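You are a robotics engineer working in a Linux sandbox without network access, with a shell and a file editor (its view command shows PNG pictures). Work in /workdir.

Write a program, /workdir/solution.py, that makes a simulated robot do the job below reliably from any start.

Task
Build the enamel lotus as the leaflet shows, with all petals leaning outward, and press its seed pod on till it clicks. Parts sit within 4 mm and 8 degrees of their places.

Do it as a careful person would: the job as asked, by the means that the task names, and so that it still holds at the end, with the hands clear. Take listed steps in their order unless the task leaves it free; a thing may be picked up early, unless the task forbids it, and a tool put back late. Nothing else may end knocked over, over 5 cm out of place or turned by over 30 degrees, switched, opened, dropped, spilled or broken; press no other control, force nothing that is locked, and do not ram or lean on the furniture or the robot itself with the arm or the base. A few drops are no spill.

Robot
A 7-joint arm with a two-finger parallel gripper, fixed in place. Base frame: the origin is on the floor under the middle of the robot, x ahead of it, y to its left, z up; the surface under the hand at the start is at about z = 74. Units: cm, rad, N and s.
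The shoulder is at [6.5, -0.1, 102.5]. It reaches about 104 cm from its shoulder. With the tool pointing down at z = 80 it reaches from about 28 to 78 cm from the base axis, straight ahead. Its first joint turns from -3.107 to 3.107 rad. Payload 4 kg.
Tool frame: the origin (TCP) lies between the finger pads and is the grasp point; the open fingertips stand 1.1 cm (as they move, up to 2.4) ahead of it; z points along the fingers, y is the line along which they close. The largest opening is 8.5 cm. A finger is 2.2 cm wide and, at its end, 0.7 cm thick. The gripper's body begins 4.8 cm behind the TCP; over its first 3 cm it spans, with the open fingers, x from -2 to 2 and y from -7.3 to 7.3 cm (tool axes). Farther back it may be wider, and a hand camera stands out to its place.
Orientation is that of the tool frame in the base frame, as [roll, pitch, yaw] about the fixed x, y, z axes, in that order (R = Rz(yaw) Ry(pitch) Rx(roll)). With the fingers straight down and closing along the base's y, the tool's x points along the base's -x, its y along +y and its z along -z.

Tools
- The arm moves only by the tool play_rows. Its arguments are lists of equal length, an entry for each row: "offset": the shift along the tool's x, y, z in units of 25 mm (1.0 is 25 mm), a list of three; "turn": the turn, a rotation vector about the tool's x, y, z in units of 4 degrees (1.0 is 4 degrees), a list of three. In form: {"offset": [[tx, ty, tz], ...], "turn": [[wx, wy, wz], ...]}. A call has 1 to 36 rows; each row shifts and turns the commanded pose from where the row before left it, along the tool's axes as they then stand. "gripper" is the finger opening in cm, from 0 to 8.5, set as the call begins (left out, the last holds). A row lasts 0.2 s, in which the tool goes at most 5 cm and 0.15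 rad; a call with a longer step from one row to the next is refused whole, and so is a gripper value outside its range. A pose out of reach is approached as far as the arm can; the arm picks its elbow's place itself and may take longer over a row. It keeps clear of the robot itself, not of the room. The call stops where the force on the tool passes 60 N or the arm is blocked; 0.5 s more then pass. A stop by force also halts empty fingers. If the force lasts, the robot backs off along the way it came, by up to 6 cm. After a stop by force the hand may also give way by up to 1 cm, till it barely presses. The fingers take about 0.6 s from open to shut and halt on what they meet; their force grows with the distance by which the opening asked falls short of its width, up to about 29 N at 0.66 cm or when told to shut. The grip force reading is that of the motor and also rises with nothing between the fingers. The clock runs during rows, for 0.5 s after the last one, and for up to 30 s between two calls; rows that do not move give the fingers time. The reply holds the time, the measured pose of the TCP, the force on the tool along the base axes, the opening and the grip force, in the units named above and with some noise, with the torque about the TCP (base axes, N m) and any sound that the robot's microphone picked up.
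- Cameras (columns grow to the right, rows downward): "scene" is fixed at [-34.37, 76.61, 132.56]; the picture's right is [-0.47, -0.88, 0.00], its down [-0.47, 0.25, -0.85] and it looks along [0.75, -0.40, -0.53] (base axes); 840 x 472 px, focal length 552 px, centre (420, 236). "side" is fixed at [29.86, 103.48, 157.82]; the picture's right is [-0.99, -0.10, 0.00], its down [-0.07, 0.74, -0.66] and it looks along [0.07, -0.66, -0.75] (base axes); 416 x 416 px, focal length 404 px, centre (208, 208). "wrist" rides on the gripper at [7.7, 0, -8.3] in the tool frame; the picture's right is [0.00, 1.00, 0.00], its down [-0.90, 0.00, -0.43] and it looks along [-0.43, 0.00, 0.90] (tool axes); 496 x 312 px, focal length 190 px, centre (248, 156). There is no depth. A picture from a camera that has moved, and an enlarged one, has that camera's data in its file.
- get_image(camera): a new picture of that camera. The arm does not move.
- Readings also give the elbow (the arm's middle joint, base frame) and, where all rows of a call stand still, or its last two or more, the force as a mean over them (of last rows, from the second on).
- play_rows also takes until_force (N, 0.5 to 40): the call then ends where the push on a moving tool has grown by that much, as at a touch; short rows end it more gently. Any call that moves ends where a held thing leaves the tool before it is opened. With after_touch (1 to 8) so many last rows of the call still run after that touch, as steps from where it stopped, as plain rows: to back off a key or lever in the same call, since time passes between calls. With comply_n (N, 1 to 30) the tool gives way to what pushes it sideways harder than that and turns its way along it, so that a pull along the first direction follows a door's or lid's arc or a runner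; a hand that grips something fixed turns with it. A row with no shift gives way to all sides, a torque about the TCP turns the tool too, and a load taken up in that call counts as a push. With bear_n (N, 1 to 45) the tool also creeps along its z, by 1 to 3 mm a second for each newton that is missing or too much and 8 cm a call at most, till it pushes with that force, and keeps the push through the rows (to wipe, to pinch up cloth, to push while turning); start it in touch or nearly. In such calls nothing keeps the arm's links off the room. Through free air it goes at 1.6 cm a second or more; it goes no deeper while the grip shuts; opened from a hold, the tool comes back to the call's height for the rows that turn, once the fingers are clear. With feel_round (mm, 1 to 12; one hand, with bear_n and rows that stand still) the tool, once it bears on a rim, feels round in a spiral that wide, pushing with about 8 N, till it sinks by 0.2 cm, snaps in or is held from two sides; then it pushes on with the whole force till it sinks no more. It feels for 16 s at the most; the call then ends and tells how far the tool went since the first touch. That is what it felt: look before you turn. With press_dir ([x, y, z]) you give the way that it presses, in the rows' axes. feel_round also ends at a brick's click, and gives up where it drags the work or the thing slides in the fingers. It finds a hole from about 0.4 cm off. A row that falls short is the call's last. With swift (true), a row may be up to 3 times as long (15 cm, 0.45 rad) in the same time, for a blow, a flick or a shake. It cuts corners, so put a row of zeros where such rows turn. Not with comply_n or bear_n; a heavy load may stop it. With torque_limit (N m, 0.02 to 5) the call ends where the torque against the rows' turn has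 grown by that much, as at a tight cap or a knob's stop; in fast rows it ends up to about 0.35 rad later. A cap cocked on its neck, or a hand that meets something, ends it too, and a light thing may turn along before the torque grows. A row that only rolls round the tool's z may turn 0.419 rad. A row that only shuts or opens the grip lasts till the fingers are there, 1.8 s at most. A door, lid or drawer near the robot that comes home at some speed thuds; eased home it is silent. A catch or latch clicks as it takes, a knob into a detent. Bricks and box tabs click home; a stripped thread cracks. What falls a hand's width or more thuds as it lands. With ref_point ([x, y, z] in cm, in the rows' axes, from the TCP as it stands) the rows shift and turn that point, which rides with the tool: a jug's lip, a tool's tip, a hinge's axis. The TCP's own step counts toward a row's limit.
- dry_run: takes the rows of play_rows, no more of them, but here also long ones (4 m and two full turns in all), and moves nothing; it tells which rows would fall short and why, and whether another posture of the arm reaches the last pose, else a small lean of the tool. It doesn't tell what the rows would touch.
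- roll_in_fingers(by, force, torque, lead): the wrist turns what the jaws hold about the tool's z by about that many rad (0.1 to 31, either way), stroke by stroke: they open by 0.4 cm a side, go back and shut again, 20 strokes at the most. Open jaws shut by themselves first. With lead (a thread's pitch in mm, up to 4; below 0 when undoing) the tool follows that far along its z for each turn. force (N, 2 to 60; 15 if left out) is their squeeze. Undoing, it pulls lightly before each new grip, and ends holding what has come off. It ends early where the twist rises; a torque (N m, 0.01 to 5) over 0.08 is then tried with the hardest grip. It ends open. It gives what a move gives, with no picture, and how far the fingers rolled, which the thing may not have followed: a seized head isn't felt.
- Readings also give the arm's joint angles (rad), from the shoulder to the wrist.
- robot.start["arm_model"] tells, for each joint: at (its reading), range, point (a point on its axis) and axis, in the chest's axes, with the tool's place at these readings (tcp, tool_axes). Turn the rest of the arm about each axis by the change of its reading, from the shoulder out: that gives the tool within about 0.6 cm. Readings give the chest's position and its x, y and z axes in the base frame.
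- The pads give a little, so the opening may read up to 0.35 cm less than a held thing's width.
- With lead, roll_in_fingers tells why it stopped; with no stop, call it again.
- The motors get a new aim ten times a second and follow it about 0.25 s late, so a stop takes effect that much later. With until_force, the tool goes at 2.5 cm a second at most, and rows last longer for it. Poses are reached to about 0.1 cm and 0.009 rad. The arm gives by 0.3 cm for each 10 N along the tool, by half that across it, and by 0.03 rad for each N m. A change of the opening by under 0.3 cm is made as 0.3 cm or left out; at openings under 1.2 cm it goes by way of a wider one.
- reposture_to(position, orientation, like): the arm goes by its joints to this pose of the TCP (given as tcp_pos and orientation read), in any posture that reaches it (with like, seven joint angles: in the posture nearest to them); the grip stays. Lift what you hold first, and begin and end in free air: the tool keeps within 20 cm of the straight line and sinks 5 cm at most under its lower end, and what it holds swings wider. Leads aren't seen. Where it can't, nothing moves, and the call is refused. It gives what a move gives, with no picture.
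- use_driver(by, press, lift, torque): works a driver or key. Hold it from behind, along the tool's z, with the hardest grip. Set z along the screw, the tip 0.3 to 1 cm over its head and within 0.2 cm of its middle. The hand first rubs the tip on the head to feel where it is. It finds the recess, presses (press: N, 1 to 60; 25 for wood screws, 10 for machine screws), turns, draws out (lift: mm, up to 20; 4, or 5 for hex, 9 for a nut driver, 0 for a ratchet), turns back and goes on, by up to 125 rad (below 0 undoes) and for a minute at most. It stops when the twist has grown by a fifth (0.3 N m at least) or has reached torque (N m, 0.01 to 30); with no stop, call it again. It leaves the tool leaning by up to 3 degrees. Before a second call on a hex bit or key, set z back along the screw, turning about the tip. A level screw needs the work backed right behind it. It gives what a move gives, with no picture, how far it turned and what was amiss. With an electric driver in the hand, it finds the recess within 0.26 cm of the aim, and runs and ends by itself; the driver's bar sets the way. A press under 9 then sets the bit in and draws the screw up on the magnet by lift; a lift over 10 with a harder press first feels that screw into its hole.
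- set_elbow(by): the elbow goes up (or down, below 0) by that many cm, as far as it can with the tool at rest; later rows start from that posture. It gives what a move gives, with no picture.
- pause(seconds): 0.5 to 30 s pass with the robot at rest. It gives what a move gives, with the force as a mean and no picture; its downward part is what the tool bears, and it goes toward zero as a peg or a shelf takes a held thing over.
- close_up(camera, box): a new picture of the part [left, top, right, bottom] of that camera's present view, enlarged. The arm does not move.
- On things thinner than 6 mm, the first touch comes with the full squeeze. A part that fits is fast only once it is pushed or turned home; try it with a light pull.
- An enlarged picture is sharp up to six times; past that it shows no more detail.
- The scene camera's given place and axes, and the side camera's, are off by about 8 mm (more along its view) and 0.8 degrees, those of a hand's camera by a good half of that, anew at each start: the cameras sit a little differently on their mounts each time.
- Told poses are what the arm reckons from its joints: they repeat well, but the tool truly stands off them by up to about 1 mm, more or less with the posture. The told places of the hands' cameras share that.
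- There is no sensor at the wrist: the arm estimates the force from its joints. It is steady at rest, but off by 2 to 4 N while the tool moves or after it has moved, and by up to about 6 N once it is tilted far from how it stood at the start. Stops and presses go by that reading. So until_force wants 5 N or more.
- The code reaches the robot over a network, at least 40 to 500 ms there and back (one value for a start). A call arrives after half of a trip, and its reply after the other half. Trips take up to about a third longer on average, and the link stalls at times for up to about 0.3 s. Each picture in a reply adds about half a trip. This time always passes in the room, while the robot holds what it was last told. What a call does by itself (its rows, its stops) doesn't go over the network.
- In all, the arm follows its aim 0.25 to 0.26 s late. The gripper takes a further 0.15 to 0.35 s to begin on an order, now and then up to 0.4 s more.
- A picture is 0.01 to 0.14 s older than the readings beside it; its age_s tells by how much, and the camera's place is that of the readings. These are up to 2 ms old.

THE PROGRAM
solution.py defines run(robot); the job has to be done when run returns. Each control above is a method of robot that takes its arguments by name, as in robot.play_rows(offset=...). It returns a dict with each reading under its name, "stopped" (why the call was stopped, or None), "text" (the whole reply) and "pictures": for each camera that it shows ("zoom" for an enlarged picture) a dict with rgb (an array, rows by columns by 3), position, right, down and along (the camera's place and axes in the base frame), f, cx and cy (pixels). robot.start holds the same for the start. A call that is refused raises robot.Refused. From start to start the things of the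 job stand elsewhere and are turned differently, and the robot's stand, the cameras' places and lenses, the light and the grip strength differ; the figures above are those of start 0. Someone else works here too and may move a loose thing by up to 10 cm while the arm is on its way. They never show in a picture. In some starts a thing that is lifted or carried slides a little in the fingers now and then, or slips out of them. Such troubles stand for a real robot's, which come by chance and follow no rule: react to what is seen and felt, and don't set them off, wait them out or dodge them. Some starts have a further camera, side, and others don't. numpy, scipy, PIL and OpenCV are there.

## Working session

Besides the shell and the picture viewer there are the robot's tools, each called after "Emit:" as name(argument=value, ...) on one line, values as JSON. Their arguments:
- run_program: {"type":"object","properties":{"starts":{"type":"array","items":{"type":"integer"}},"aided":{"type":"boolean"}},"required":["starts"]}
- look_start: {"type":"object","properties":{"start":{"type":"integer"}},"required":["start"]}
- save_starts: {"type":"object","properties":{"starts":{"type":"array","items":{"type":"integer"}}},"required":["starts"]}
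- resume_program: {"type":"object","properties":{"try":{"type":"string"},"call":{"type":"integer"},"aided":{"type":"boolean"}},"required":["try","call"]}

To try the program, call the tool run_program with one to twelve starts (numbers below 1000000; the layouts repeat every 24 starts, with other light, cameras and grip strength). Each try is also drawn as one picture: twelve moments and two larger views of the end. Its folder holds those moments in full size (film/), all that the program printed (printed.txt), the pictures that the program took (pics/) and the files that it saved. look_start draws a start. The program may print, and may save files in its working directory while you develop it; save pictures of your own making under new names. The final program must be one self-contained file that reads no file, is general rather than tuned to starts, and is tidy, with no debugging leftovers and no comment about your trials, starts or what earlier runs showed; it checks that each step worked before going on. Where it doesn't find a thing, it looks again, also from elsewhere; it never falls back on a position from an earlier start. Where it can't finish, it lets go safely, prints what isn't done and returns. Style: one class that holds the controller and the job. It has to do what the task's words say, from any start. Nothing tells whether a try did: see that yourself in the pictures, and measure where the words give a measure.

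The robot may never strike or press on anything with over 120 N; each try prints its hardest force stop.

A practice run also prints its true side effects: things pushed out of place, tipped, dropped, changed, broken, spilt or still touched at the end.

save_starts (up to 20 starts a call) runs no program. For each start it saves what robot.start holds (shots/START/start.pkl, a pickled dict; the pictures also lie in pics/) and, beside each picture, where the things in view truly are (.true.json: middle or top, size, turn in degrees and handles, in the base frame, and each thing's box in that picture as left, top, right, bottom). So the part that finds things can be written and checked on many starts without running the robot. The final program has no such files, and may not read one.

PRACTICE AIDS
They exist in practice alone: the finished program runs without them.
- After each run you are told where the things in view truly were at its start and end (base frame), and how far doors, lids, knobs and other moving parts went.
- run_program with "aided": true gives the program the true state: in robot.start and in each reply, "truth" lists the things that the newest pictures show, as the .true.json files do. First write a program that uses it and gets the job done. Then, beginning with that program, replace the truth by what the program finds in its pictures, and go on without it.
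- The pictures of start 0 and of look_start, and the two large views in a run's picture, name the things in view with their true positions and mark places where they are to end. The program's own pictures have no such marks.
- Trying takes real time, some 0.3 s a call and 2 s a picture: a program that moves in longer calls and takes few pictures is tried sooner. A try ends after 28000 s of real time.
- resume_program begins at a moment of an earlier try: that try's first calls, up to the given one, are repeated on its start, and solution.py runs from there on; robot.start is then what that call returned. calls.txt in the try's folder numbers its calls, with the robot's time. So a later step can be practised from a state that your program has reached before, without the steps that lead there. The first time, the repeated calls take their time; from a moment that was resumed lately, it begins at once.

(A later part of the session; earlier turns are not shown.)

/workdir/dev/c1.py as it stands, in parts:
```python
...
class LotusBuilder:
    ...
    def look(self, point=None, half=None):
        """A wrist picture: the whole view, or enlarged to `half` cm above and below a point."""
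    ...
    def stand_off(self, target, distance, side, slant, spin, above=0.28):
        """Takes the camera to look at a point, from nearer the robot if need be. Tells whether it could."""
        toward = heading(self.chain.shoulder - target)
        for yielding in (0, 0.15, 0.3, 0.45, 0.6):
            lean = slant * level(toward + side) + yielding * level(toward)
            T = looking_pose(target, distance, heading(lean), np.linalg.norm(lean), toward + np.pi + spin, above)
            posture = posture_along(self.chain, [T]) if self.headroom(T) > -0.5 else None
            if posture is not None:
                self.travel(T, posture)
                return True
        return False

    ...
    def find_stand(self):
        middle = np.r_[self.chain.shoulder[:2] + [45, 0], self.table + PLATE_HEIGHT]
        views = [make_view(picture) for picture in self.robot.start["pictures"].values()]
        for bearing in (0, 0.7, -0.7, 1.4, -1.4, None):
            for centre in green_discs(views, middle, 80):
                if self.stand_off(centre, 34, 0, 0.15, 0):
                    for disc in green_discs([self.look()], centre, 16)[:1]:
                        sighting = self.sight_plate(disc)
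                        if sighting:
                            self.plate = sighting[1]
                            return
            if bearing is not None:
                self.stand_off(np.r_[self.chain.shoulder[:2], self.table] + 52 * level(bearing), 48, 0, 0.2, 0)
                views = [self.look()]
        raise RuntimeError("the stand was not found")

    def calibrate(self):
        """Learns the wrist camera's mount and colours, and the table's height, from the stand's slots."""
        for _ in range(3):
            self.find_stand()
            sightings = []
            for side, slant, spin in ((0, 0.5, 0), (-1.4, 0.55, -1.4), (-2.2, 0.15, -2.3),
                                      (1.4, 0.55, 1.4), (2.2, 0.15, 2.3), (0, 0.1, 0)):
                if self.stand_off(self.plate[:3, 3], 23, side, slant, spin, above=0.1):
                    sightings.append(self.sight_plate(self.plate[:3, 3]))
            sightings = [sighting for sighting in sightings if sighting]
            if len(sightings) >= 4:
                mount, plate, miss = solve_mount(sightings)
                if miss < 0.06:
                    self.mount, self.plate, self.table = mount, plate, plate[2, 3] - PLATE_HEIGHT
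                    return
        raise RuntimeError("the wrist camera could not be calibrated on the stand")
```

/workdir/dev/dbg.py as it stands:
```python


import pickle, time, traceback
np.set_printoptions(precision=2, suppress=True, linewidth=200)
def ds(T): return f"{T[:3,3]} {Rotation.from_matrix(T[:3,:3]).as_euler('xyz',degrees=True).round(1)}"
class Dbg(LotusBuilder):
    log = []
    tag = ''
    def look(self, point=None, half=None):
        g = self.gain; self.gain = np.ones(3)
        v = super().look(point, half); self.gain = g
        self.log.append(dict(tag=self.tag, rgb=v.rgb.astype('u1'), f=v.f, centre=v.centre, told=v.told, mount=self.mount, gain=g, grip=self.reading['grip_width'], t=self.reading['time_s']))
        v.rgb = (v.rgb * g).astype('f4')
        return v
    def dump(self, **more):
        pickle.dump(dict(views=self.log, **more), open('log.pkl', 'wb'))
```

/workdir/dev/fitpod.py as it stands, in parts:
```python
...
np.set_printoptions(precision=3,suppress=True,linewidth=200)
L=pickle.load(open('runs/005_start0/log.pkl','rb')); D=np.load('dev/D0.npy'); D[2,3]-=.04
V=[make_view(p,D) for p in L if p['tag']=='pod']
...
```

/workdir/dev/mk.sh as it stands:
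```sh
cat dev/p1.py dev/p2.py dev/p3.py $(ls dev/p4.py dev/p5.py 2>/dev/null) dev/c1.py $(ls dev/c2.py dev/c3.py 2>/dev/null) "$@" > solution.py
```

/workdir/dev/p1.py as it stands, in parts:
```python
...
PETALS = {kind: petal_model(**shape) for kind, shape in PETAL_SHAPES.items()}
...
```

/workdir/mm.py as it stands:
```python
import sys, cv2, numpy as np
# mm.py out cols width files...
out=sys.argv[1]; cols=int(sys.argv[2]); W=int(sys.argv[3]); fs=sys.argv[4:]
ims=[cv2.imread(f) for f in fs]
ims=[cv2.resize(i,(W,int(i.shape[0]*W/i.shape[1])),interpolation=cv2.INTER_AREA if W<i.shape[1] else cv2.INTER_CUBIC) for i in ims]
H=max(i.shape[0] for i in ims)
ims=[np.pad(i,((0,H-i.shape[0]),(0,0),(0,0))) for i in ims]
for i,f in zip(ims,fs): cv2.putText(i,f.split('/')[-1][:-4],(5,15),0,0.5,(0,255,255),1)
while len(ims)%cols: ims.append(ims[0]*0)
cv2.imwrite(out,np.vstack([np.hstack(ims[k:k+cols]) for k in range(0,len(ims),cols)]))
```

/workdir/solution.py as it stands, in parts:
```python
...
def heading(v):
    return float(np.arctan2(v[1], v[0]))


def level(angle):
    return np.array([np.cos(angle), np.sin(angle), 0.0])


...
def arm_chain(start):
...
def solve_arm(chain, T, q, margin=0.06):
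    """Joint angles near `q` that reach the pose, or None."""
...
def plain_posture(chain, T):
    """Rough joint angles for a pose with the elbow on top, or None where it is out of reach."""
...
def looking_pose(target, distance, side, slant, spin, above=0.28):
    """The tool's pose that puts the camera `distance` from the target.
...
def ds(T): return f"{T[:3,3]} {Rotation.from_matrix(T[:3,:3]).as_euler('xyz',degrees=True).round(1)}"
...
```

Emit:
run_program(starts=[0,4,19], aided=true)

```text
start 0: the program ran to its end; ended at 60 s after 31 calls; force stops 0; side effects: none; picture: runs/010_start0/film.png
truly, at the start (base frame, cm): lotus stand middle [38.8, 32.6, 78.5], turned 101.0 degrees; large petal middle [11.4, 58.5, 74.8], turned -51.0 degrees; large petal middle [33.6, 54.7, 75.2], turned 83.0 degrees; large petal middle [24.3, 48.7, 76.0], turned 20.0 degrees; large petal middle [21.9, 68.0, 75.0], turned -135.0 degrees; large petal middle [27.5, 73.0, 74.5], turned -126.0 degrees; small petal middle [60.0, 13.8, 79.1], turned 46.0 degrees; small petal middle [55.2, 11.5, 75.8], turned 15.0 degrees; small petal middle [64.3, 1.0, 74.7], turned 89.0 degrees; small petal middle [59.5, 7.9, 75.6], turned 11.0 degrees; small petal middle [87.0, 9.1, 74.5], turned -133.0 degrees; seed pod middle [73.4, 21.4, 76.4], turned -140.0 degrees; large petal board middle [26.6, 56.8, 75.2], turned -60.0 degrees
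truly, at the end (base frame, cm): lotus stand middle [38.8, 32.6, 78.5], turned 101.0 degrees; large petal middle [11.4, 58.5, 74.8], turned -51.0 degrees; large petal middle [33.6, 54.7, 75.2], turned 83.0 degrees; large petal middle [24.3, 48.7, 76.0], turned 20.0 degrees; large petal middle [21.9, 68.0, 75.0], turned -135.0 degrees; large petal middle [27.5, 73.0, 74.5], turned -126.0 degrees; small petal middle [60.0, 13.8, 79.1], turned 46.0 degrees; small petal middle [55.2, 11.5, 75.8], turned 15.0 degrees; small petal middle [64.3, 1.0, 74.7], turned 89.0 degrees; small petal middle [59.5, 7.9, 75.6], turned 11.0 degrees; small petal middle [87.0, 9.1, 74.5], turned -133.0 degrees; seed pod middle [73.4, 21.4, 76.4], turned -140.0 degrees
cal 6 [-0.05 -0.22  0.51] [-0.4 -0.4  0.2] [38.78 32.62 81.84] [ 0.  0. 11.] 0.016
t 45.9 18.308087587356567
True True True t 60.2 24.24785876274109

start 4: the program ran to its end; ended at 79 s after 27 calls; force stops 0; side effects: none; picture: runs/010_start4/film.png
truly, at the start (base frame, cm): lotus stand middle [52.9, 6.4, 78.5], turned 67.0 degrees; large petal middle [44.3, 50.2, 74.7], turned 62.0 degrees; large petal middle [58.7, 28.0, 75.2], turned 4.0 degrees; large petal middle [63.7, 45.5, 75.0], turned -164.0 degrees; large petal middle [66.1, 27.7, 74.7], turned 19.0 degrees; large petal middle [63.9, 35.9, 75.2], turned -61.0 degrees; small petal middle [63.1, -23.0, 75.4], turned 7.0 degrees; small petal middle [61.9, -37.8, 75.3], turned 118.0 degrees; small petal middle [50.4, -39.1, 75.3], turned -54.0 degrees; small petal middle [67.5, -29.7, 74.9], turned -87.0 degrees; small petal middle [43.0, -17.1, 75.3], turned -110.0 degrees; seed pod middle [63.9, -6.8, 75.5], turned -98.0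 degrees; small petal board middle [54.5, -27.0, 75.2], turned -90.0 degrees
truly, at the end (base frame, cm): lotus stand middle [52.9, 6.4, 78.5], turned 67.0 degrees; large petal middle [44.3, 50.2, 74.7], turned 62.0 degrees; large petal middle [58.7, 28.0, 75.2], turned 4.0 degrees; large petal middle [63.7, 45.5, 75.0], turned -164.0 degrees; large petal middle [66.1, 27.7, 74.7], turned 19.0 degrees; large petal middle [63.9, 35.9, 75.2], turned -61.0 degrees; small petal middle [63.1, -23.0, 75.4], turned 7.0 degrees; small petal middle [61.9, -37.8, 75.3], turned 118.0 degrees; small petal middle [50.4, -39.1, 75.3], turned -54.0 degrees; small petal middle [67.5, -29.7, 74.9], turned -87.0 degrees; small petal middle [43.0, -17.1, 75.3], turned -110.0 degrees; seed pod middle [63.9, -6.8, 75.5], turned -98.0 degrees; small petal board middle [54.5, -27.0, 75.2], turned -90.0 degrees
cal 6 [-0.39  0.58 -0.69] [-0.1  0.1 -0.1] [52.94  6.39 81.85] [ 0.  0. 49.] 0.018
t 70.1 26.525301456451416
False False True t 78.0 30.33961057662964

start 19: the program ran to its end; ended at 73 s after 29 calls; force stops 0; side effects: none; picture: runs/010_start19/film.png
truly, at the start (base frame, cm): lotus stand middle [48.2, 19.2, 78.5], turned -45.0 degrees; large petal middle [19.7, 59.3, 75.0], turned 20.0 degrees; large petal middle [43.6, 49.6, 75.2], turned 55.0 degrees; large petal middle [36.4, 40.6, 74.7], turned -67.0 degrees; large petal middle [33.4, 64.4, 75.2], turned -29.0 degrees; large petal middle [36.1, 57.8, 75.2], turned 141.0 degrees; small petal middle [76.1, 15.6, 76.0], turned -67.0 degrees; small petal middle [74.3, 22.8, 75.4], turned -44.0 degrees; small petal middle [60.5, 7.3, 76.3], turned 57.0 degrees; small petal middle [76.1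, 2.3, 76.1], turned 53.0 degrees; small petal middle [69.9, -5.0, 74.5], turned -56.0 degrees; seed pod middle [88.4, 7.9, 76.3], turned -15.0 degrees
truly, at the end (base frame, cm): lotus stand middle [48.2, 19.2, 78.5], turned -45.0 degrees; large petal middle [19.7, 59.3, 75.0], turned 20.0 degrees; large petal middle [43.6, 49.6, 75.2], turned 55.0 degrees; large petal middle [36.4, 40.6, 74.7], turned -67.0 degrees; large petal middle [33.4, 64.4, 75.2], turned -29.0 degrees; large petal middle [36.1, 57.8, 75.2], turned 141.0 degrees; small petal middle [76.1, 15.6, 76.0], turned -67.0 degrees; small petal middle [74.3, 22.8, 75.4], turned -44.0 degrees; small petal middle [60.5, 7.3, 76.3], turned 57.0 degrees; small petal middle [76.1, 2.3, 76.1], turned 53.0 degrees; small petal middle [69.9, -5.0, 74.5], turned -56.0 degrees; seed pod middle [88.4, 7.9, 76.3], turned -15.0 degrees
cal 6 [-0.46  0.07  0.91] [-0.1  0.8 -1.2] [48.14 19.12 81.76] [ 0.   0.  10.6] 0.018
t 60.1 22.609183073043823
False True True t 72.7 28.386948347091675
```

```bash
cd /workdir; python3 - <<'P'
exec(open('solution.py').read())
s=pickle.load(open(f'shots/4/start.pkl','rb')); ch=arm_chain(s)
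for a in (0.13,.63,-.37):
  target=ch.shoulder*[1,1,0]+58*level(a)+[0,0,74]; toward=heading(ch.shoulder-target)
  for y in (0,.15,.3):
    lean=.33*level(toward)+y*level(toward)
    T=looking_pose(target,54,heading(lean),np.linalg.norm(lean),toward+np.pi,.15); q=plain_posture(ch,T); print(a,y,ds(T),q,solve_arm(ch,T,q,.22))
P
```

```text
0.13 0 [ 54.03   6.28 117.07] [ 180.     2.  -172.6] [ 0.13  0.41  0.    0.94 -0.    1.76  3.14] None
0.13 0.15 [ 47.75   5.46 115.17] [-180.    10.6 -172.6] [ 0.13  0.12  0.    1.41 -0.    1.43  3.14] [-0.77  0.31 -1.25  1.38  0.35  1.48  2.83]
0.13 0.3 [ 41.83   4.69 112.33] [ 180.    19.2 -172.6] [ 0.13 -0.13  0.    1.78 -0.    1.15 -3.14] [-1.05 -0.21 -0.91  1.76 -0.27  1.19 -2.83]
0.63 0 [ 45.14  28.55 117.07] [-180.     2.  -143.9] [ 0.63  0.41  0.    0.94 -0.    1.76 -3.14] [ 1.11  0.49  0.97  0.97 -0.43  1.82 -2.83]
0.63 0.15 [ 40.02  24.82 115.17] [-180.    10.6 -143.9] [ 0.63  0.12  0.    1.41 -0.    1.43  3.14] [-0.27  0.31 -1.25  1.38  0.35  1.48  2.83]
0.63 0.3 [ 35.2   21.3  112.33] [ 180.    19.2 -143.9] [ 0.63 -0.13  0.    1.78 -0.    1.15  3.14] [ 1.74 -0.26  0.85  1.8   0.3   1.19  2.83]
-0.37 0 [ 51.16 -17.52 117.07] [180.    2.  158.8] [-0.37  0.41  0.    0.94 -0.    1.76  3.14] None
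-0.37 0.15 [ 45.26 -15.23 115.17] [180.   10.6 158.8] [-0.37  0.12  0.    1.41 -0.    1.43  3.14] [-1.27  0.31 -1.25  1.38  0.35  1.48  2.83]
-0.37 0.3 [ 39.69 -13.07 112.33] [180.   19.2 158.8] [-0.37 -0.13  0.    1.78  0.    1.15  3.14] [ 0.74 -0.26  0.85  1.8   0.3   1.19  2.83]
```

View /workdir/runs/010_start4/film.png

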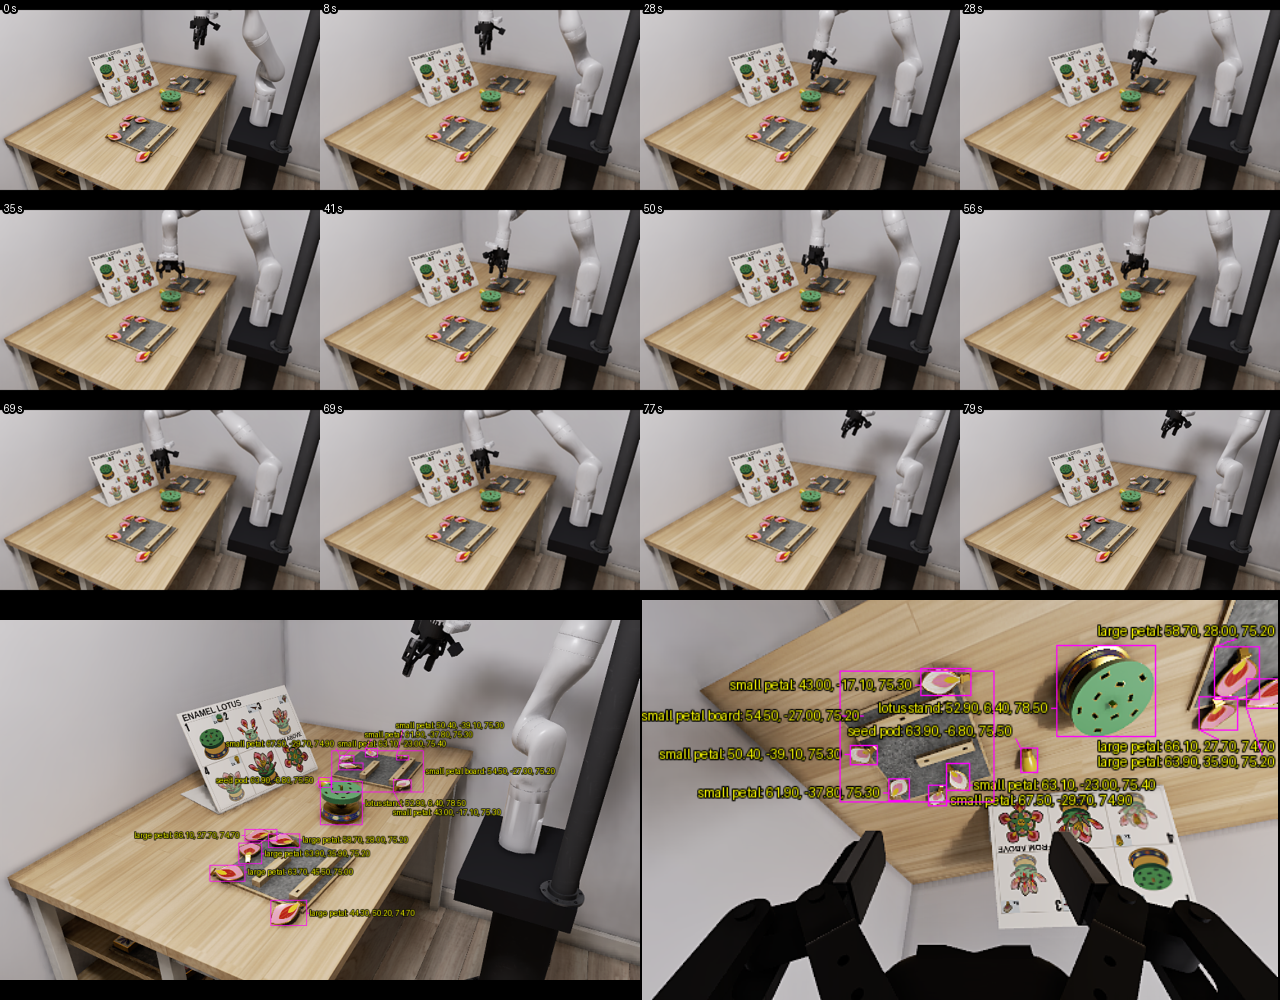

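```bash
cd /workdir; python3 - <<'P'
s=open('dev/c1.py').read()
s=s.replace("toward + np.pi + spin, above)","toward + spin, above)")
s=s.replace('''((0, 0.5, 0), (-1.4, 0.55, -1.4), (-2.2, 0.15, -2.3),
                                      (1.4, 0.55, 1.4), (2.2, 0.15, 2.3), (0, 0.1, 0))''','''((0, 0.3, 0), (1.7, 0.5, -1.4), (0.6, 0.5, -2.5),
                                      (3.1, 0.4, 0), (-0.6, 0.5, 2.5), (-1.7, 0.5, 1.4))''')
s=s.replace("self.stand_off(centre, 34, 0, 0.15, 0)","self.stand_off(centre, 34, 0, 0.1, 0)")
open('dev/c1.py','w').write(s)
P
cat > dev/e6.py <<'E'
TABLE_HEIGHT=74.0
MODELS=PETALS
_sm=solve_mount
def solve_mount(s):
    r=_sm(s); print('cal',len(s),ds(r[0]),ds(r[1]),round(r[2],3)); return r
def run(robot):
    b=Dbg(robot); b.log.clear(); t0=time.time()
    try:
        b.tag='cal'; b.calibrate()
        foot=np.r_[b.chain.shoulder[:2],b.table]; a0=heading(b.plate[:3,3]-foot)
        b.tag='wide'
        for a in (.6,0,-.6):
            print(b.stand_off(foot+58*level(a0+a),54,0,.15,0,above=.2),end=' '); b.look()
        print('t',b.reading['time_s'],time.time()-t0)
    except Exception: traceback.print_exc()
    b.dump(mount=b.mount,plate=b.plate,start={k:v for k,v in robot.start.items() if k!='pictures'},truth=b.reading.get('truth'))
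E
sh dev/mk.sh dev/dbg.py dev/e6.py
```

```text
(no output)
```

Emit:
run_program(starts=[0,4,8,12,13,19], aided=true)

```text
start 0: the program ran to its end; ended at 56 s after 28 calls; force stops 0; side effects: none; picture: runs/011_start0/film.png
truly, at the start (base frame, cm): lotus stand middle [38.8, 32.6, 78.5], turned 101.0 degrees; large petal middle [11.4, 58.5, 74.8], turned -51.0 degrees; large petal middle [33.6, 54.7, 75.2], turned 83.0 degrees; large petal middle [24.3, 48.7, 76.0], turned 20.0 degrees; large petal middle [21.9, 68.0, 75.0], turned -135.0 degrees; large petal middle [27.5, 73.0, 74.5], turned -126.0 degrees; small petal middle [60.0, 13.8, 79.1], turned 46.0 degrees; small petal middle [55.2, 11.5, 75.8], turned 15.0 degrees; small petal middle [64.3, 1.0, 74.7], turned 89.0 degrees; small petal middle [59.5, 7.9, 75.6], turned 11.0 degrees; small petal middle [87.0, 9.1, 74.5], turned -133.0 degrees; seed pod middle [73.4, 21.4, 76.4], turned -140.0 degrees; large petal board middle [26.6, 56.8, 75.2], turned -60.0 degrees
truly, at the end (base frame, cm): lotus stand middle [38.8, 32.6, 78.5], turned 101.0 degrees; large petal middle [11.4, 58.5, 74.8], turned -51.0 degrees; large petal middle [33.6, 54.7, 75.2], turned 83.0 degrees; large petal middle [24.3, 48.7, 76.0], turned 20.0 degrees; large petal middle [21.9, 68.0, 75.0], turned -135.0 degrees; large petal middle [27.5, 73.0, 74.5], turned -126.0 degrees; small petal middle [60.0, 13.8, 79.1], turned 46.0 degrees; small petal middle [55.2, 11.5, 75.8], turned 15.0 degrees; small petal middle [64.3, 1.0, 74.7], turned 89.0 degrees; small petal middle [59.5, 7.9, 75.6], turned 11.0 degrees; small petal middle [87.0, 9.1, 74.5], turned -133.0 degrees; seed pod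 middle [73.4, 21.4, 76.4], turned -140.0 degrees
cal 4 [-0.14 -0.13  0.42] [-0.4 -0.1 -0.1] [38.77 32.64 81.96] [ 0.   0.  11.3] 0.015
True True True t 56.1 26.36786913871765

start 4: the program ran to its end; ended at 65 s after 28 calls; force stops 0; side effects: none; picture: runs/011_start4/film.png
truly, at the start (base frame, cm): lotus stand middle [52.9, 6.4, 78.5], turned 67.0 degrees; large petal middle [44.3, 50.2, 74.7], turned 62.0 degrees; large petal middle [58.7, 28.0, 75.2], turned 4.0 degrees; large petal middle [63.7, 45.5, 75.0], turned -164.0 degrees; large petal middle [66.1, 27.7, 74.7], turned 19.0 degrees; large petal middle [63.9, 35.9, 75.2], turned -61.0 degrees; small petal middle [63.1, -23.0, 75.4], turned 7.0 degrees; small petal middle [61.9, -37.8, 75.3], turned 118.0 degrees; small petal middle [50.4, -39.1, 75.3], turned -54.0 degrees; small petal middle [67.5, -29.7, 74.9], turned -87.0 degrees; small petal middle [43.0, -17.1, 75.3], turned -110.0 degrees; seed pod middle [63.9, -6.8, 75.5], turned -98.0 degrees; small petal board middle [54.5, -27.0, 75.2], turned -90.0 degrees
truly, at the end (base frame, cm): lotus stand middle [52.9, 6.4, 78.5], turned 67.0 degrees; large petal middle [44.3, 50.2, 74.7], turned 62.0 degrees; large petal middle [58.7, 28.0, 75.2], turned 4.0 degrees; large petal middle [63.7, 45.5, 75.0], turned -164.0 degrees; large petal middle [66.1, 27.7, 74.7], turned 19.0 degrees; large petal middle [63.9, 35.9, 75.2], turned -61.0 degrees; small petal middle [63.1, -23.0, 75.4], turned 7.0 degrees; small petal middle [61.9, -37.8, 75.3], turned 118.0 degrees; small petal middle [50.4, -39.1, 75.3], turned -54.0 degrees; small petal middle [67.5, -29.7, 74.9], turned -87.0 degrees; small petal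 middle [43.0, -17.1, 75.3], turned -110.0 degrees; seed pod middle [63.9, -6.8, 75.5], turned -98.0 degrees; small petal board middle [54.5, -27.0, 75.2], turned -90.0 degrees
cal 4 [-0.37  0.53 -0.67] [-0.2 -0.  -0. ] [52.92  6.38 81.83] [ 0.   0.  48.8] 0.016
True True True t 64.0 27.717647075653076

start 8: the program ran to its end; ended at 66 s after 28 calls; force stops 0; side effects: none; picture: runs/011_start8/film.png
truly, at the start (base frame, cm): lotus stand middle [47.2, 14.1, 78.5], turned 94.0 degrees; large petal middle [71.1, 47.5, 75.2], turned 91.0 degrees; large petal middle [61.2, 33.8, 75.0], turned 85.0 degrees; large petal middle [59.6, 52.7, 76.5], turned -32.0 degrees; large petal middle [45.8, 44.2, 74.7], turned -159.0 degrees; large petal middle [46.3, 33.3, 74.4], turned 98.0 degrees; small petal middle [68.4, -33.8, 74.6], turned 44.0 degrees; small petal middle [68.4, -21.4, 75.4], turned -94.0 degrees; small petal middle [72.0, -16.8, 74.6], turned 117.0 degrees; small petal middle [63.7, -12.8, 76.1], turned 14.0 degrees; small petal middle [46.4, -31.4, 75.1], turned 114.0 degrees; seed pod middle [52.1, -22.4, 76.4], turned 115.0 degrees; large petal board middle [59.6, 43.4, 75.2], turned -89.0 degrees
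truly, at the end (base frame, cm): lotus stand middle [47.2, 14.1, 78.5], turned 94.0 degrees; large petal middle [71.1, 47.5, 75.2], turned 91.0 degrees; large petal middle [61.2, 33.8, 75.0], turned 85.0 degrees; large petal middle [59.6, 52.7, 76.5], turned -32.0 degrees; large petal middle [45.8, 44.2, 74.7], turned -159.0 degrees; large petal middle [46.3, 33.3, 74.4], turned 98.0 degrees; small petal middle [68.4, -33.8, 74.6], turned 44.0 degrees; small petal middle [68.4, -21.4, 75.4], turned -94.0 degrees; small petal middle [72.0, -16.8, 74.6], turned 117.0 degrees; small petal middle [63.7, -12.8, 76.1], turned 14.0 degrees; small petal middle [46.4, -31.4, 75.1], turned 114.0 degrees; seed pod middle [52.1, -22.4, 76.4], turned 115.0 degrees; small petal board middle [58.2, -19.0, 75.2], turned -96.0 degrees
cal 5 [ 0.04  0.18 -0.85] [-0.2 -0.1  0. ] [47.19 14.11 81.99] [0. 0. 4.] 0.022
True True True t 65.6 27.913727283477783

start 12: the program ran to its end; ended at 59 s after 28 calls; force stops 0; side effects: none; picture: runs/011_start12/film.png
truly, at the start (base frame, cm): lotus stand middle [46.8, 32.4, 78.5], turned 21.0 degrees; large petal middle [16.3, 56.7, 75.5], turned 178.0 degrees; large petal middle [24.4, 70.6, 75.0], turned -142.0 degrees; large petal middle [34.4, 66.4, 74.9], turned 54.0 degrees; large petal middle [11.5, 68.7, 74.6], turned 25.0 degrees; large petal middle [30.3, 53.8, 75.2], turned -36.0 degrees; small petal middle [56.4, 16.7, 79.1], turned 43.0 degrees; small petal middle [70.1, 20.5, 75.4], turned -44.0 degrees; small petal middle [67.6, 13.0, 75.5], turned -7.0 degrees; small petal middle [64.6, 29.6, 75.2], turned -80.0 degrees; small petal middle [74.6, 23.9, 75.4], turned 4.0 degrees; seed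 pod middle [74.9, 10.1, 76.4], turned 120.0 degrees; small petal board middle [67.7, 15.4, 75.2], turned -47.0 degrees
truly, at the end (base frame, cm): lotus stand middle [46.8, 32.4, 78.5], turned 21.0 degrees; large petal middle [16.3, 56.7, 75.5], turned 178.0 degrees; large petal middle [24.4, 70.6, 75.0], turned -142.0 degrees; large petal middle [34.4, 66.4, 74.9], turned 54.0 degrees; large petal middle [11.5, 68.7, 74.6], turned 25.0 degrees; large petal middle [30.3, 53.8, 75.2], turned -36.0 degrees; small petal middle [56.4, 16.7, 79.1], turned 43.0 degrees; small petal middle [70.1, 20.5, 75.4], turned -44.0 degrees; small petal middle [67.6, 13.0, 75.5], turned -7.0 degrees; small petal middle [64.6, 29.6, 75.2], turned -80.0 degrees; small petal middle [74.6, 23.9, 75.4], turned 4.0 degrees; seed pod middle [74.9, 10.1, 76.4], turned 120.0 degrees
cal 5 [-0.09  0.04  0.74] [-0.4 -0.   0. ] [46.77 32.52 81.69] [0.  0.  3.4] 0.02
True True True t 58.8 27.807270526885986

start 13: the program ran to its end; ended at 47 s after 24 calls; force stops 0; side effects: none; picture: runs/011_start13/film.png
truly, at the start (base frame, cm): lotus stand middle [39.6, 41.1, 78.5], turned -104.0 degrees; large petal middle [6.6, 61.3, 75.1], turned -46.0 degrees; large petal middle [24.2, 53.8, 75.2], turned -32.0 degrees; large petal middle [20.7, 70.7, 75.3], turned 165.0 degrees; large petal middle [33.4, 57.3, 75.1], turned -68.0 degrees; large petal middle [28.4, 75.4, 74.4], turned -85.0 degrees; small petal middle [65.5, 33.4, 75.3], turned -47.0 degrees; small petal middle [74.1, 23.6, 75.4], turned 2.0 degrees; small petal middle [65.4, 0.5, 74.5], turned -52.0 degrees; small petal middle [48.7, 20.3, 75.3], turned 94.0 degrees; small petal middle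 [78.5, 19.5, 75.3], turned -176.0 degrees; seed pod middle [68.7, 13.3, 76.4], turned 147.0 degrees; large petal board middle [21.1, 61.9, 75.2], turned -51.0 degrees
truly, at the end (base frame, cm): lotus stand middle [39.6, 41.1, 78.5], turned -104.0 degrees; large petal middle [6.6, 61.3, 75.1], turned -46.0 degrees; large petal middle [24.2, 53.8, 75.2], turned -32.0 degrees; large petal middle [20.7, 70.7, 75.3], turned 165.0 degrees; large petal middle [33.4, 57.3, 75.1], turned -68.0 degrees; large petal middle [28.4, 75.4, 74.4], turned -85.0 degrees; small petal middle [65.5, 33.4, 75.3], turned -47.0 degrees; small petal middle [74.1, 23.6, 75.4], turned 2.0 degrees; small petal middle [65.4, 0.5, 74.5], turned -52.0 degrees; small petal middle [48.7, 20.3, 75.3], turned 94.0 degrees; small petal middle [78.5, 19.5, 75.3], turned -176.0 degrees; seed pod middle [68.7, 13.3, 76.4], turned 147.0 degrees; large petal board middle [21.1, 61.9, 75.2], turned -51.0 degrees
cal 5 [-0.24  0.19  0.93] [-0.  -0.  -0.2] [39.54 41.16 81.78] [ 0.   0.  22.1] 0.015
Traceback (most recent call last):
  File "solution.py", line 749, in run
    print(b.stand_off(foot+58*level(a0+a),54,0,.15,0,above=.2),end=' '); b.look()
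          ~~~~~~~~~~~^^^^^^^^^^^^^^^^^^^^^^^^^^^^^^^^^^^^^^^^^
  File "solution.py", line 674, in stand_off
    self.travel(T, posture)
    ~~~~~~~~~~~^^^^^^^^^^^^
  File "solution.py", line 625, in travel
    self.reposture(target, posture)
    ~~~~~~~~~~~~~~^^^^^^^^^^^^^^^^^
  File "solution.py", line 637, in reposture
    self.reposture(target, posture, splits - 1)
    ~~~~~~~~~~~~~~^^^^^^^^^^^^^^^^^^^^^^^^^^^^^
  File "solution.py", line 637, in reposture
    self.reposture(target, posture, splits - 1)
    ~~~~~~~~~~~~~~^^^^^^^^^^^^^^^^^^^^^^^^^^^^^
  File "solution.py", line 634, in reposture
    raise RuntimeError(f"no way to a pose: {refusal}") from None
RuntimeError: no way to a pose: it found no way there; nothing moved

start 19: the program ran to its end; ended at 61 s after 28 calls; force stops 0; side effects: none; picture: runs/011_start19/film.png
truly, at the start (base frame, cm): lotus stand middle [48.2, 19.2, 78.5], turned -45.0 degrees; large petal middle [19.7, 59.3, 75.0], turned 20.0 degrees; large petal middle [43.6, 49.6, 75.2], turned 55.0 degrees; large petal middle [36.4, 40.6, 74.7], turned -67.0 degrees; large petal middle [33.4, 64.4, 75.2], turned -29.0 degrees; large petal middle [36.1, 57.8, 75.2], turned 141.0 degrees; small petal middle [76.1, 15.6, 76.0], turned -67.0 degrees; small petal middle [74.3, 22.8, 75.4], turned -44.0 degrees; small petal middle [60.5, 7.3, 76.3], turned 57.0 degrees; small petal middle [76.1, 2.3, 76.1], turned 53.0 degrees; small petal middle [69.9, -5.0, 74.5], turned -56.0 degrees; seed pod middle [88.4, 7.9, 76.3], turned -15.0 degrees
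truly, at the end (base frame, cm): lotus stand middle [48.2, 19.2, 78.5], turned -45.0 degrees; large petal middle [19.7, 59.3, 75.0], turned 20.0 degrees; large petal middle [43.6, 49.6, 75.2], turned 55.0 degrees; large petal middle [36.4, 40.6, 74.7], turned -67.0 degrees; large petal middle [33.4, 64.4, 75.2], turned -29.0 degrees; large petal middle [36.1, 57.8, 75.2], turned 141.0 degrees; small petal middle [76.1, 15.6, 76.0], turned -67.0 degrees; small petal middle [74.3, 22.8, 75.4], turned -44.0 degrees; small petal middle [60.5, 7.3, 76.3], turned 57.0 degrees; small petal middle [76.1, 2.3, 76.1], turned 53.0 degrees; small petal middle [69.9, -5.0, 74.5], turned -56.0 degrees; seed pod middle [88.4, 7.9, 76.3], turned -15.0 degrees
cal 5 [-0.25  0.13  0.79] [-0.2  0.1  0.1] [48.13 19.11 81.92] [0. 0. 9.] 0.021
True True True t 60.2 26.01697564125061
```

```bash
cd /workdir; cat > dev/sh.py <<'E'
import sys,pickle,cv2,numpy as np
# sh.py cols tags(,) logs...
cols=int(sys.argv[1]); tags=sys.argv[2].split(','); ims=[]
for f in sys.argv[3:]:
    for i,v in enumerate(pickle.load(open(f if f.endswith('pkl') else f+'/log.pkl','rb'))['views']):
        if 'all' in tags or v['tag'] in tags or str(i) in tags or any('-' in t and int(t.split('-')[0])<=i<=int(t.split('-')[1]) for t in tags):
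            im=cv2.resize(v['rgb'][...,::-1].copy(),(496,312)); cv2.putText(im,f"{f.split('/')[1]} {i} {v['tag']}",(4,14),0,.5,(0,255,255)); ims.append(im)
while len(ims)%cols: ims.append(ims[0]*0)
cv2.imwrite('v/a.png',np.vstack([np.hstack(ims[k:k+cols]) for k in range(0,len(ims),cols)]))
E
python3 dev/sh.py 3 wide runs/011_*
```

```text
(no output)
```

View /workdir/v/a.png

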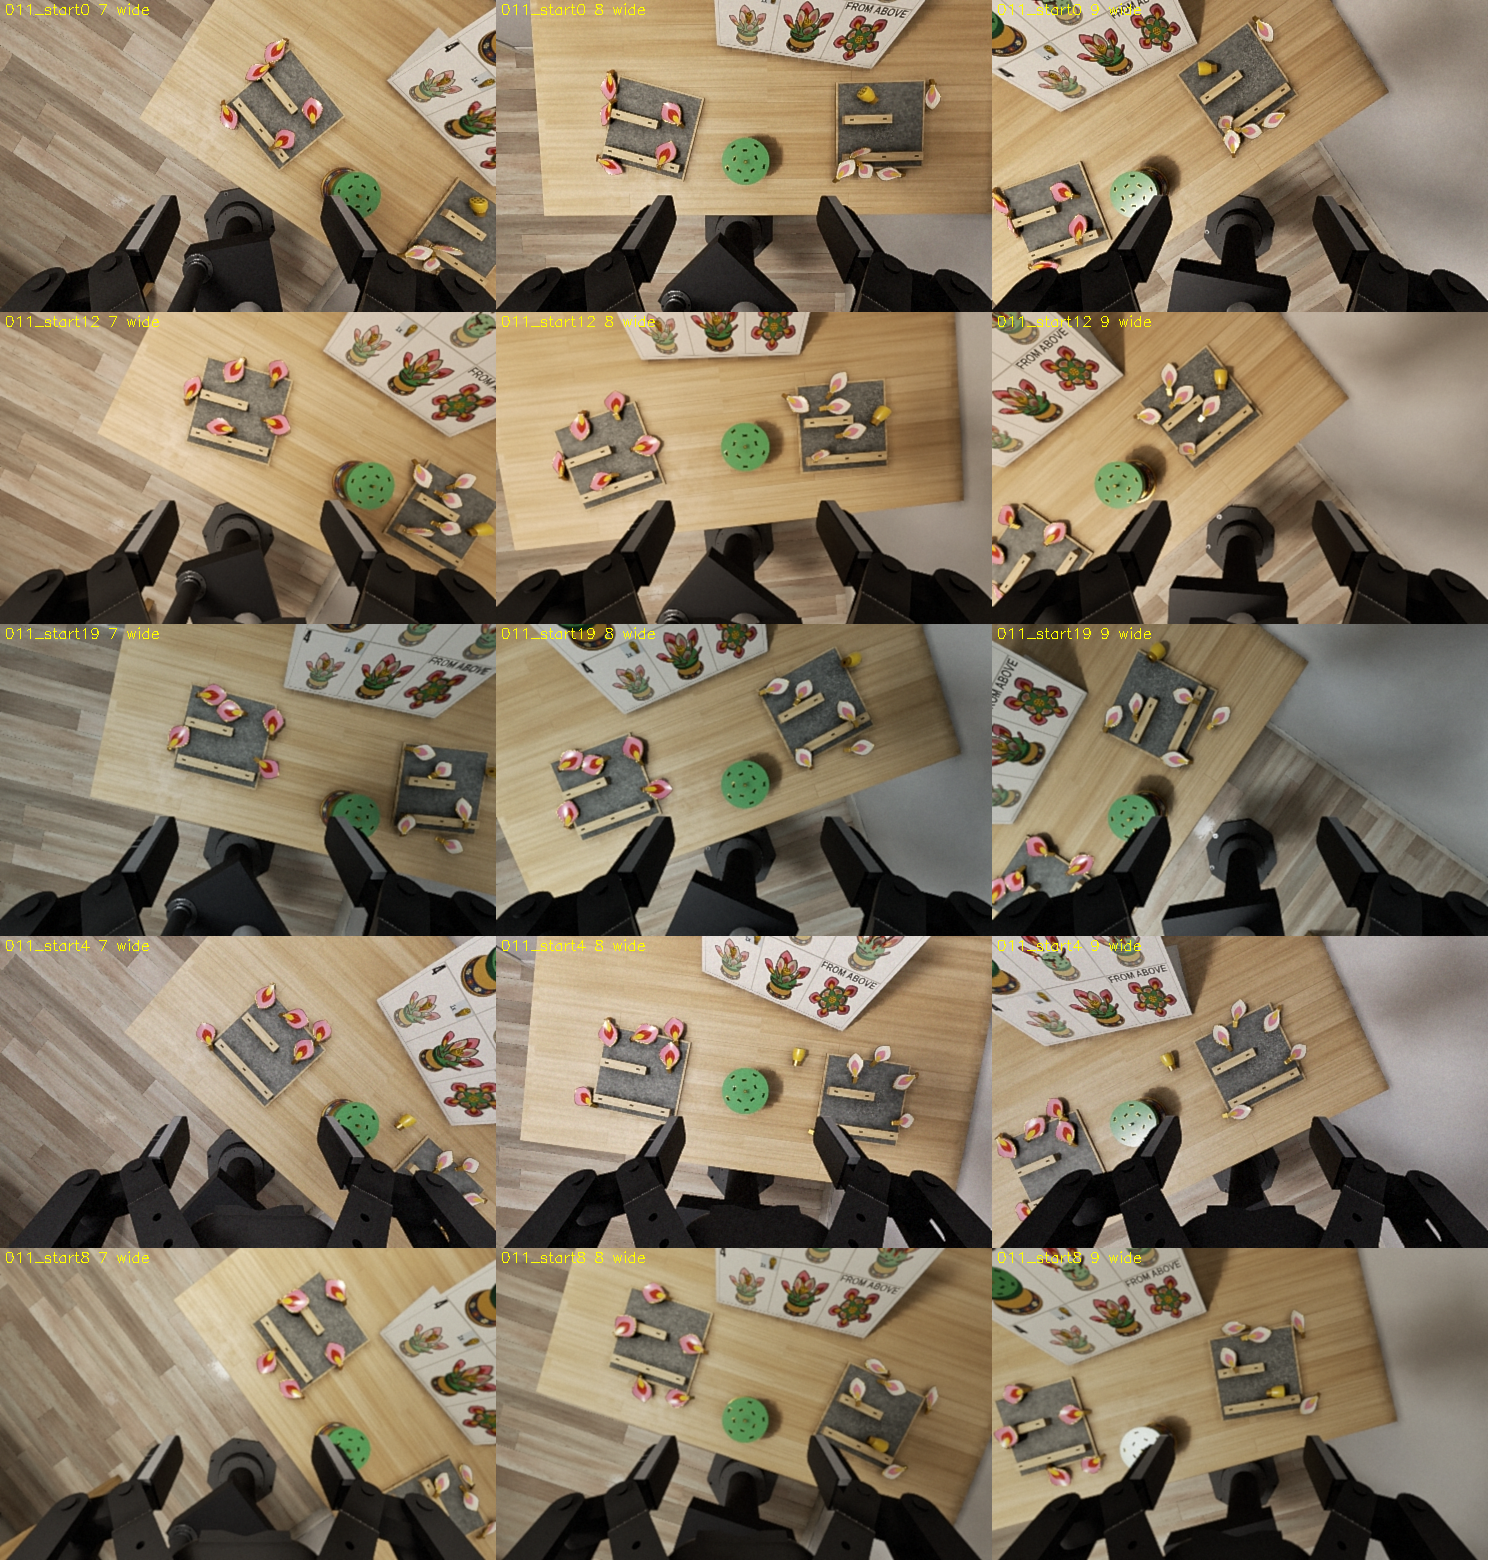

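```bash
cd /workdir; tail -12 runs/011_start13/calls.txt | cut -c1-330; python3 dev/sh.py 4 cal runs/011_start0 runs/011_start4 runs/011_start19; python3 mm.py v/b.png 2 640 runs/011_start13/film/$(ls runs/011_start13/film | tail -1) shots/13/pics/000_side.png shots/13/pics/000_scene.png shots/4/pics/000_side.png; ls runs/011_start13/film
```

```text
10 18.7 s close_up
11 26.4 s reposture_to
12 27.6 s pause
13 27.6 s close_up
14 35.3 s reposture_to
15 36.4 s pause
16 36.5 s close_up
17 40.7 s reposture_to
18 41.9 s pause
19 41.9 s close_up
20 44.7 s reposture_to
21 46.4 s reposture_to
00_0s.png
01_6s.png
02_6s.png
03_12s.png
04_17s.png
05_26s.png
06_26s.png
07_35s.png
08_41s.png
09_46s.png
10_46s.png
11_47s.png
```

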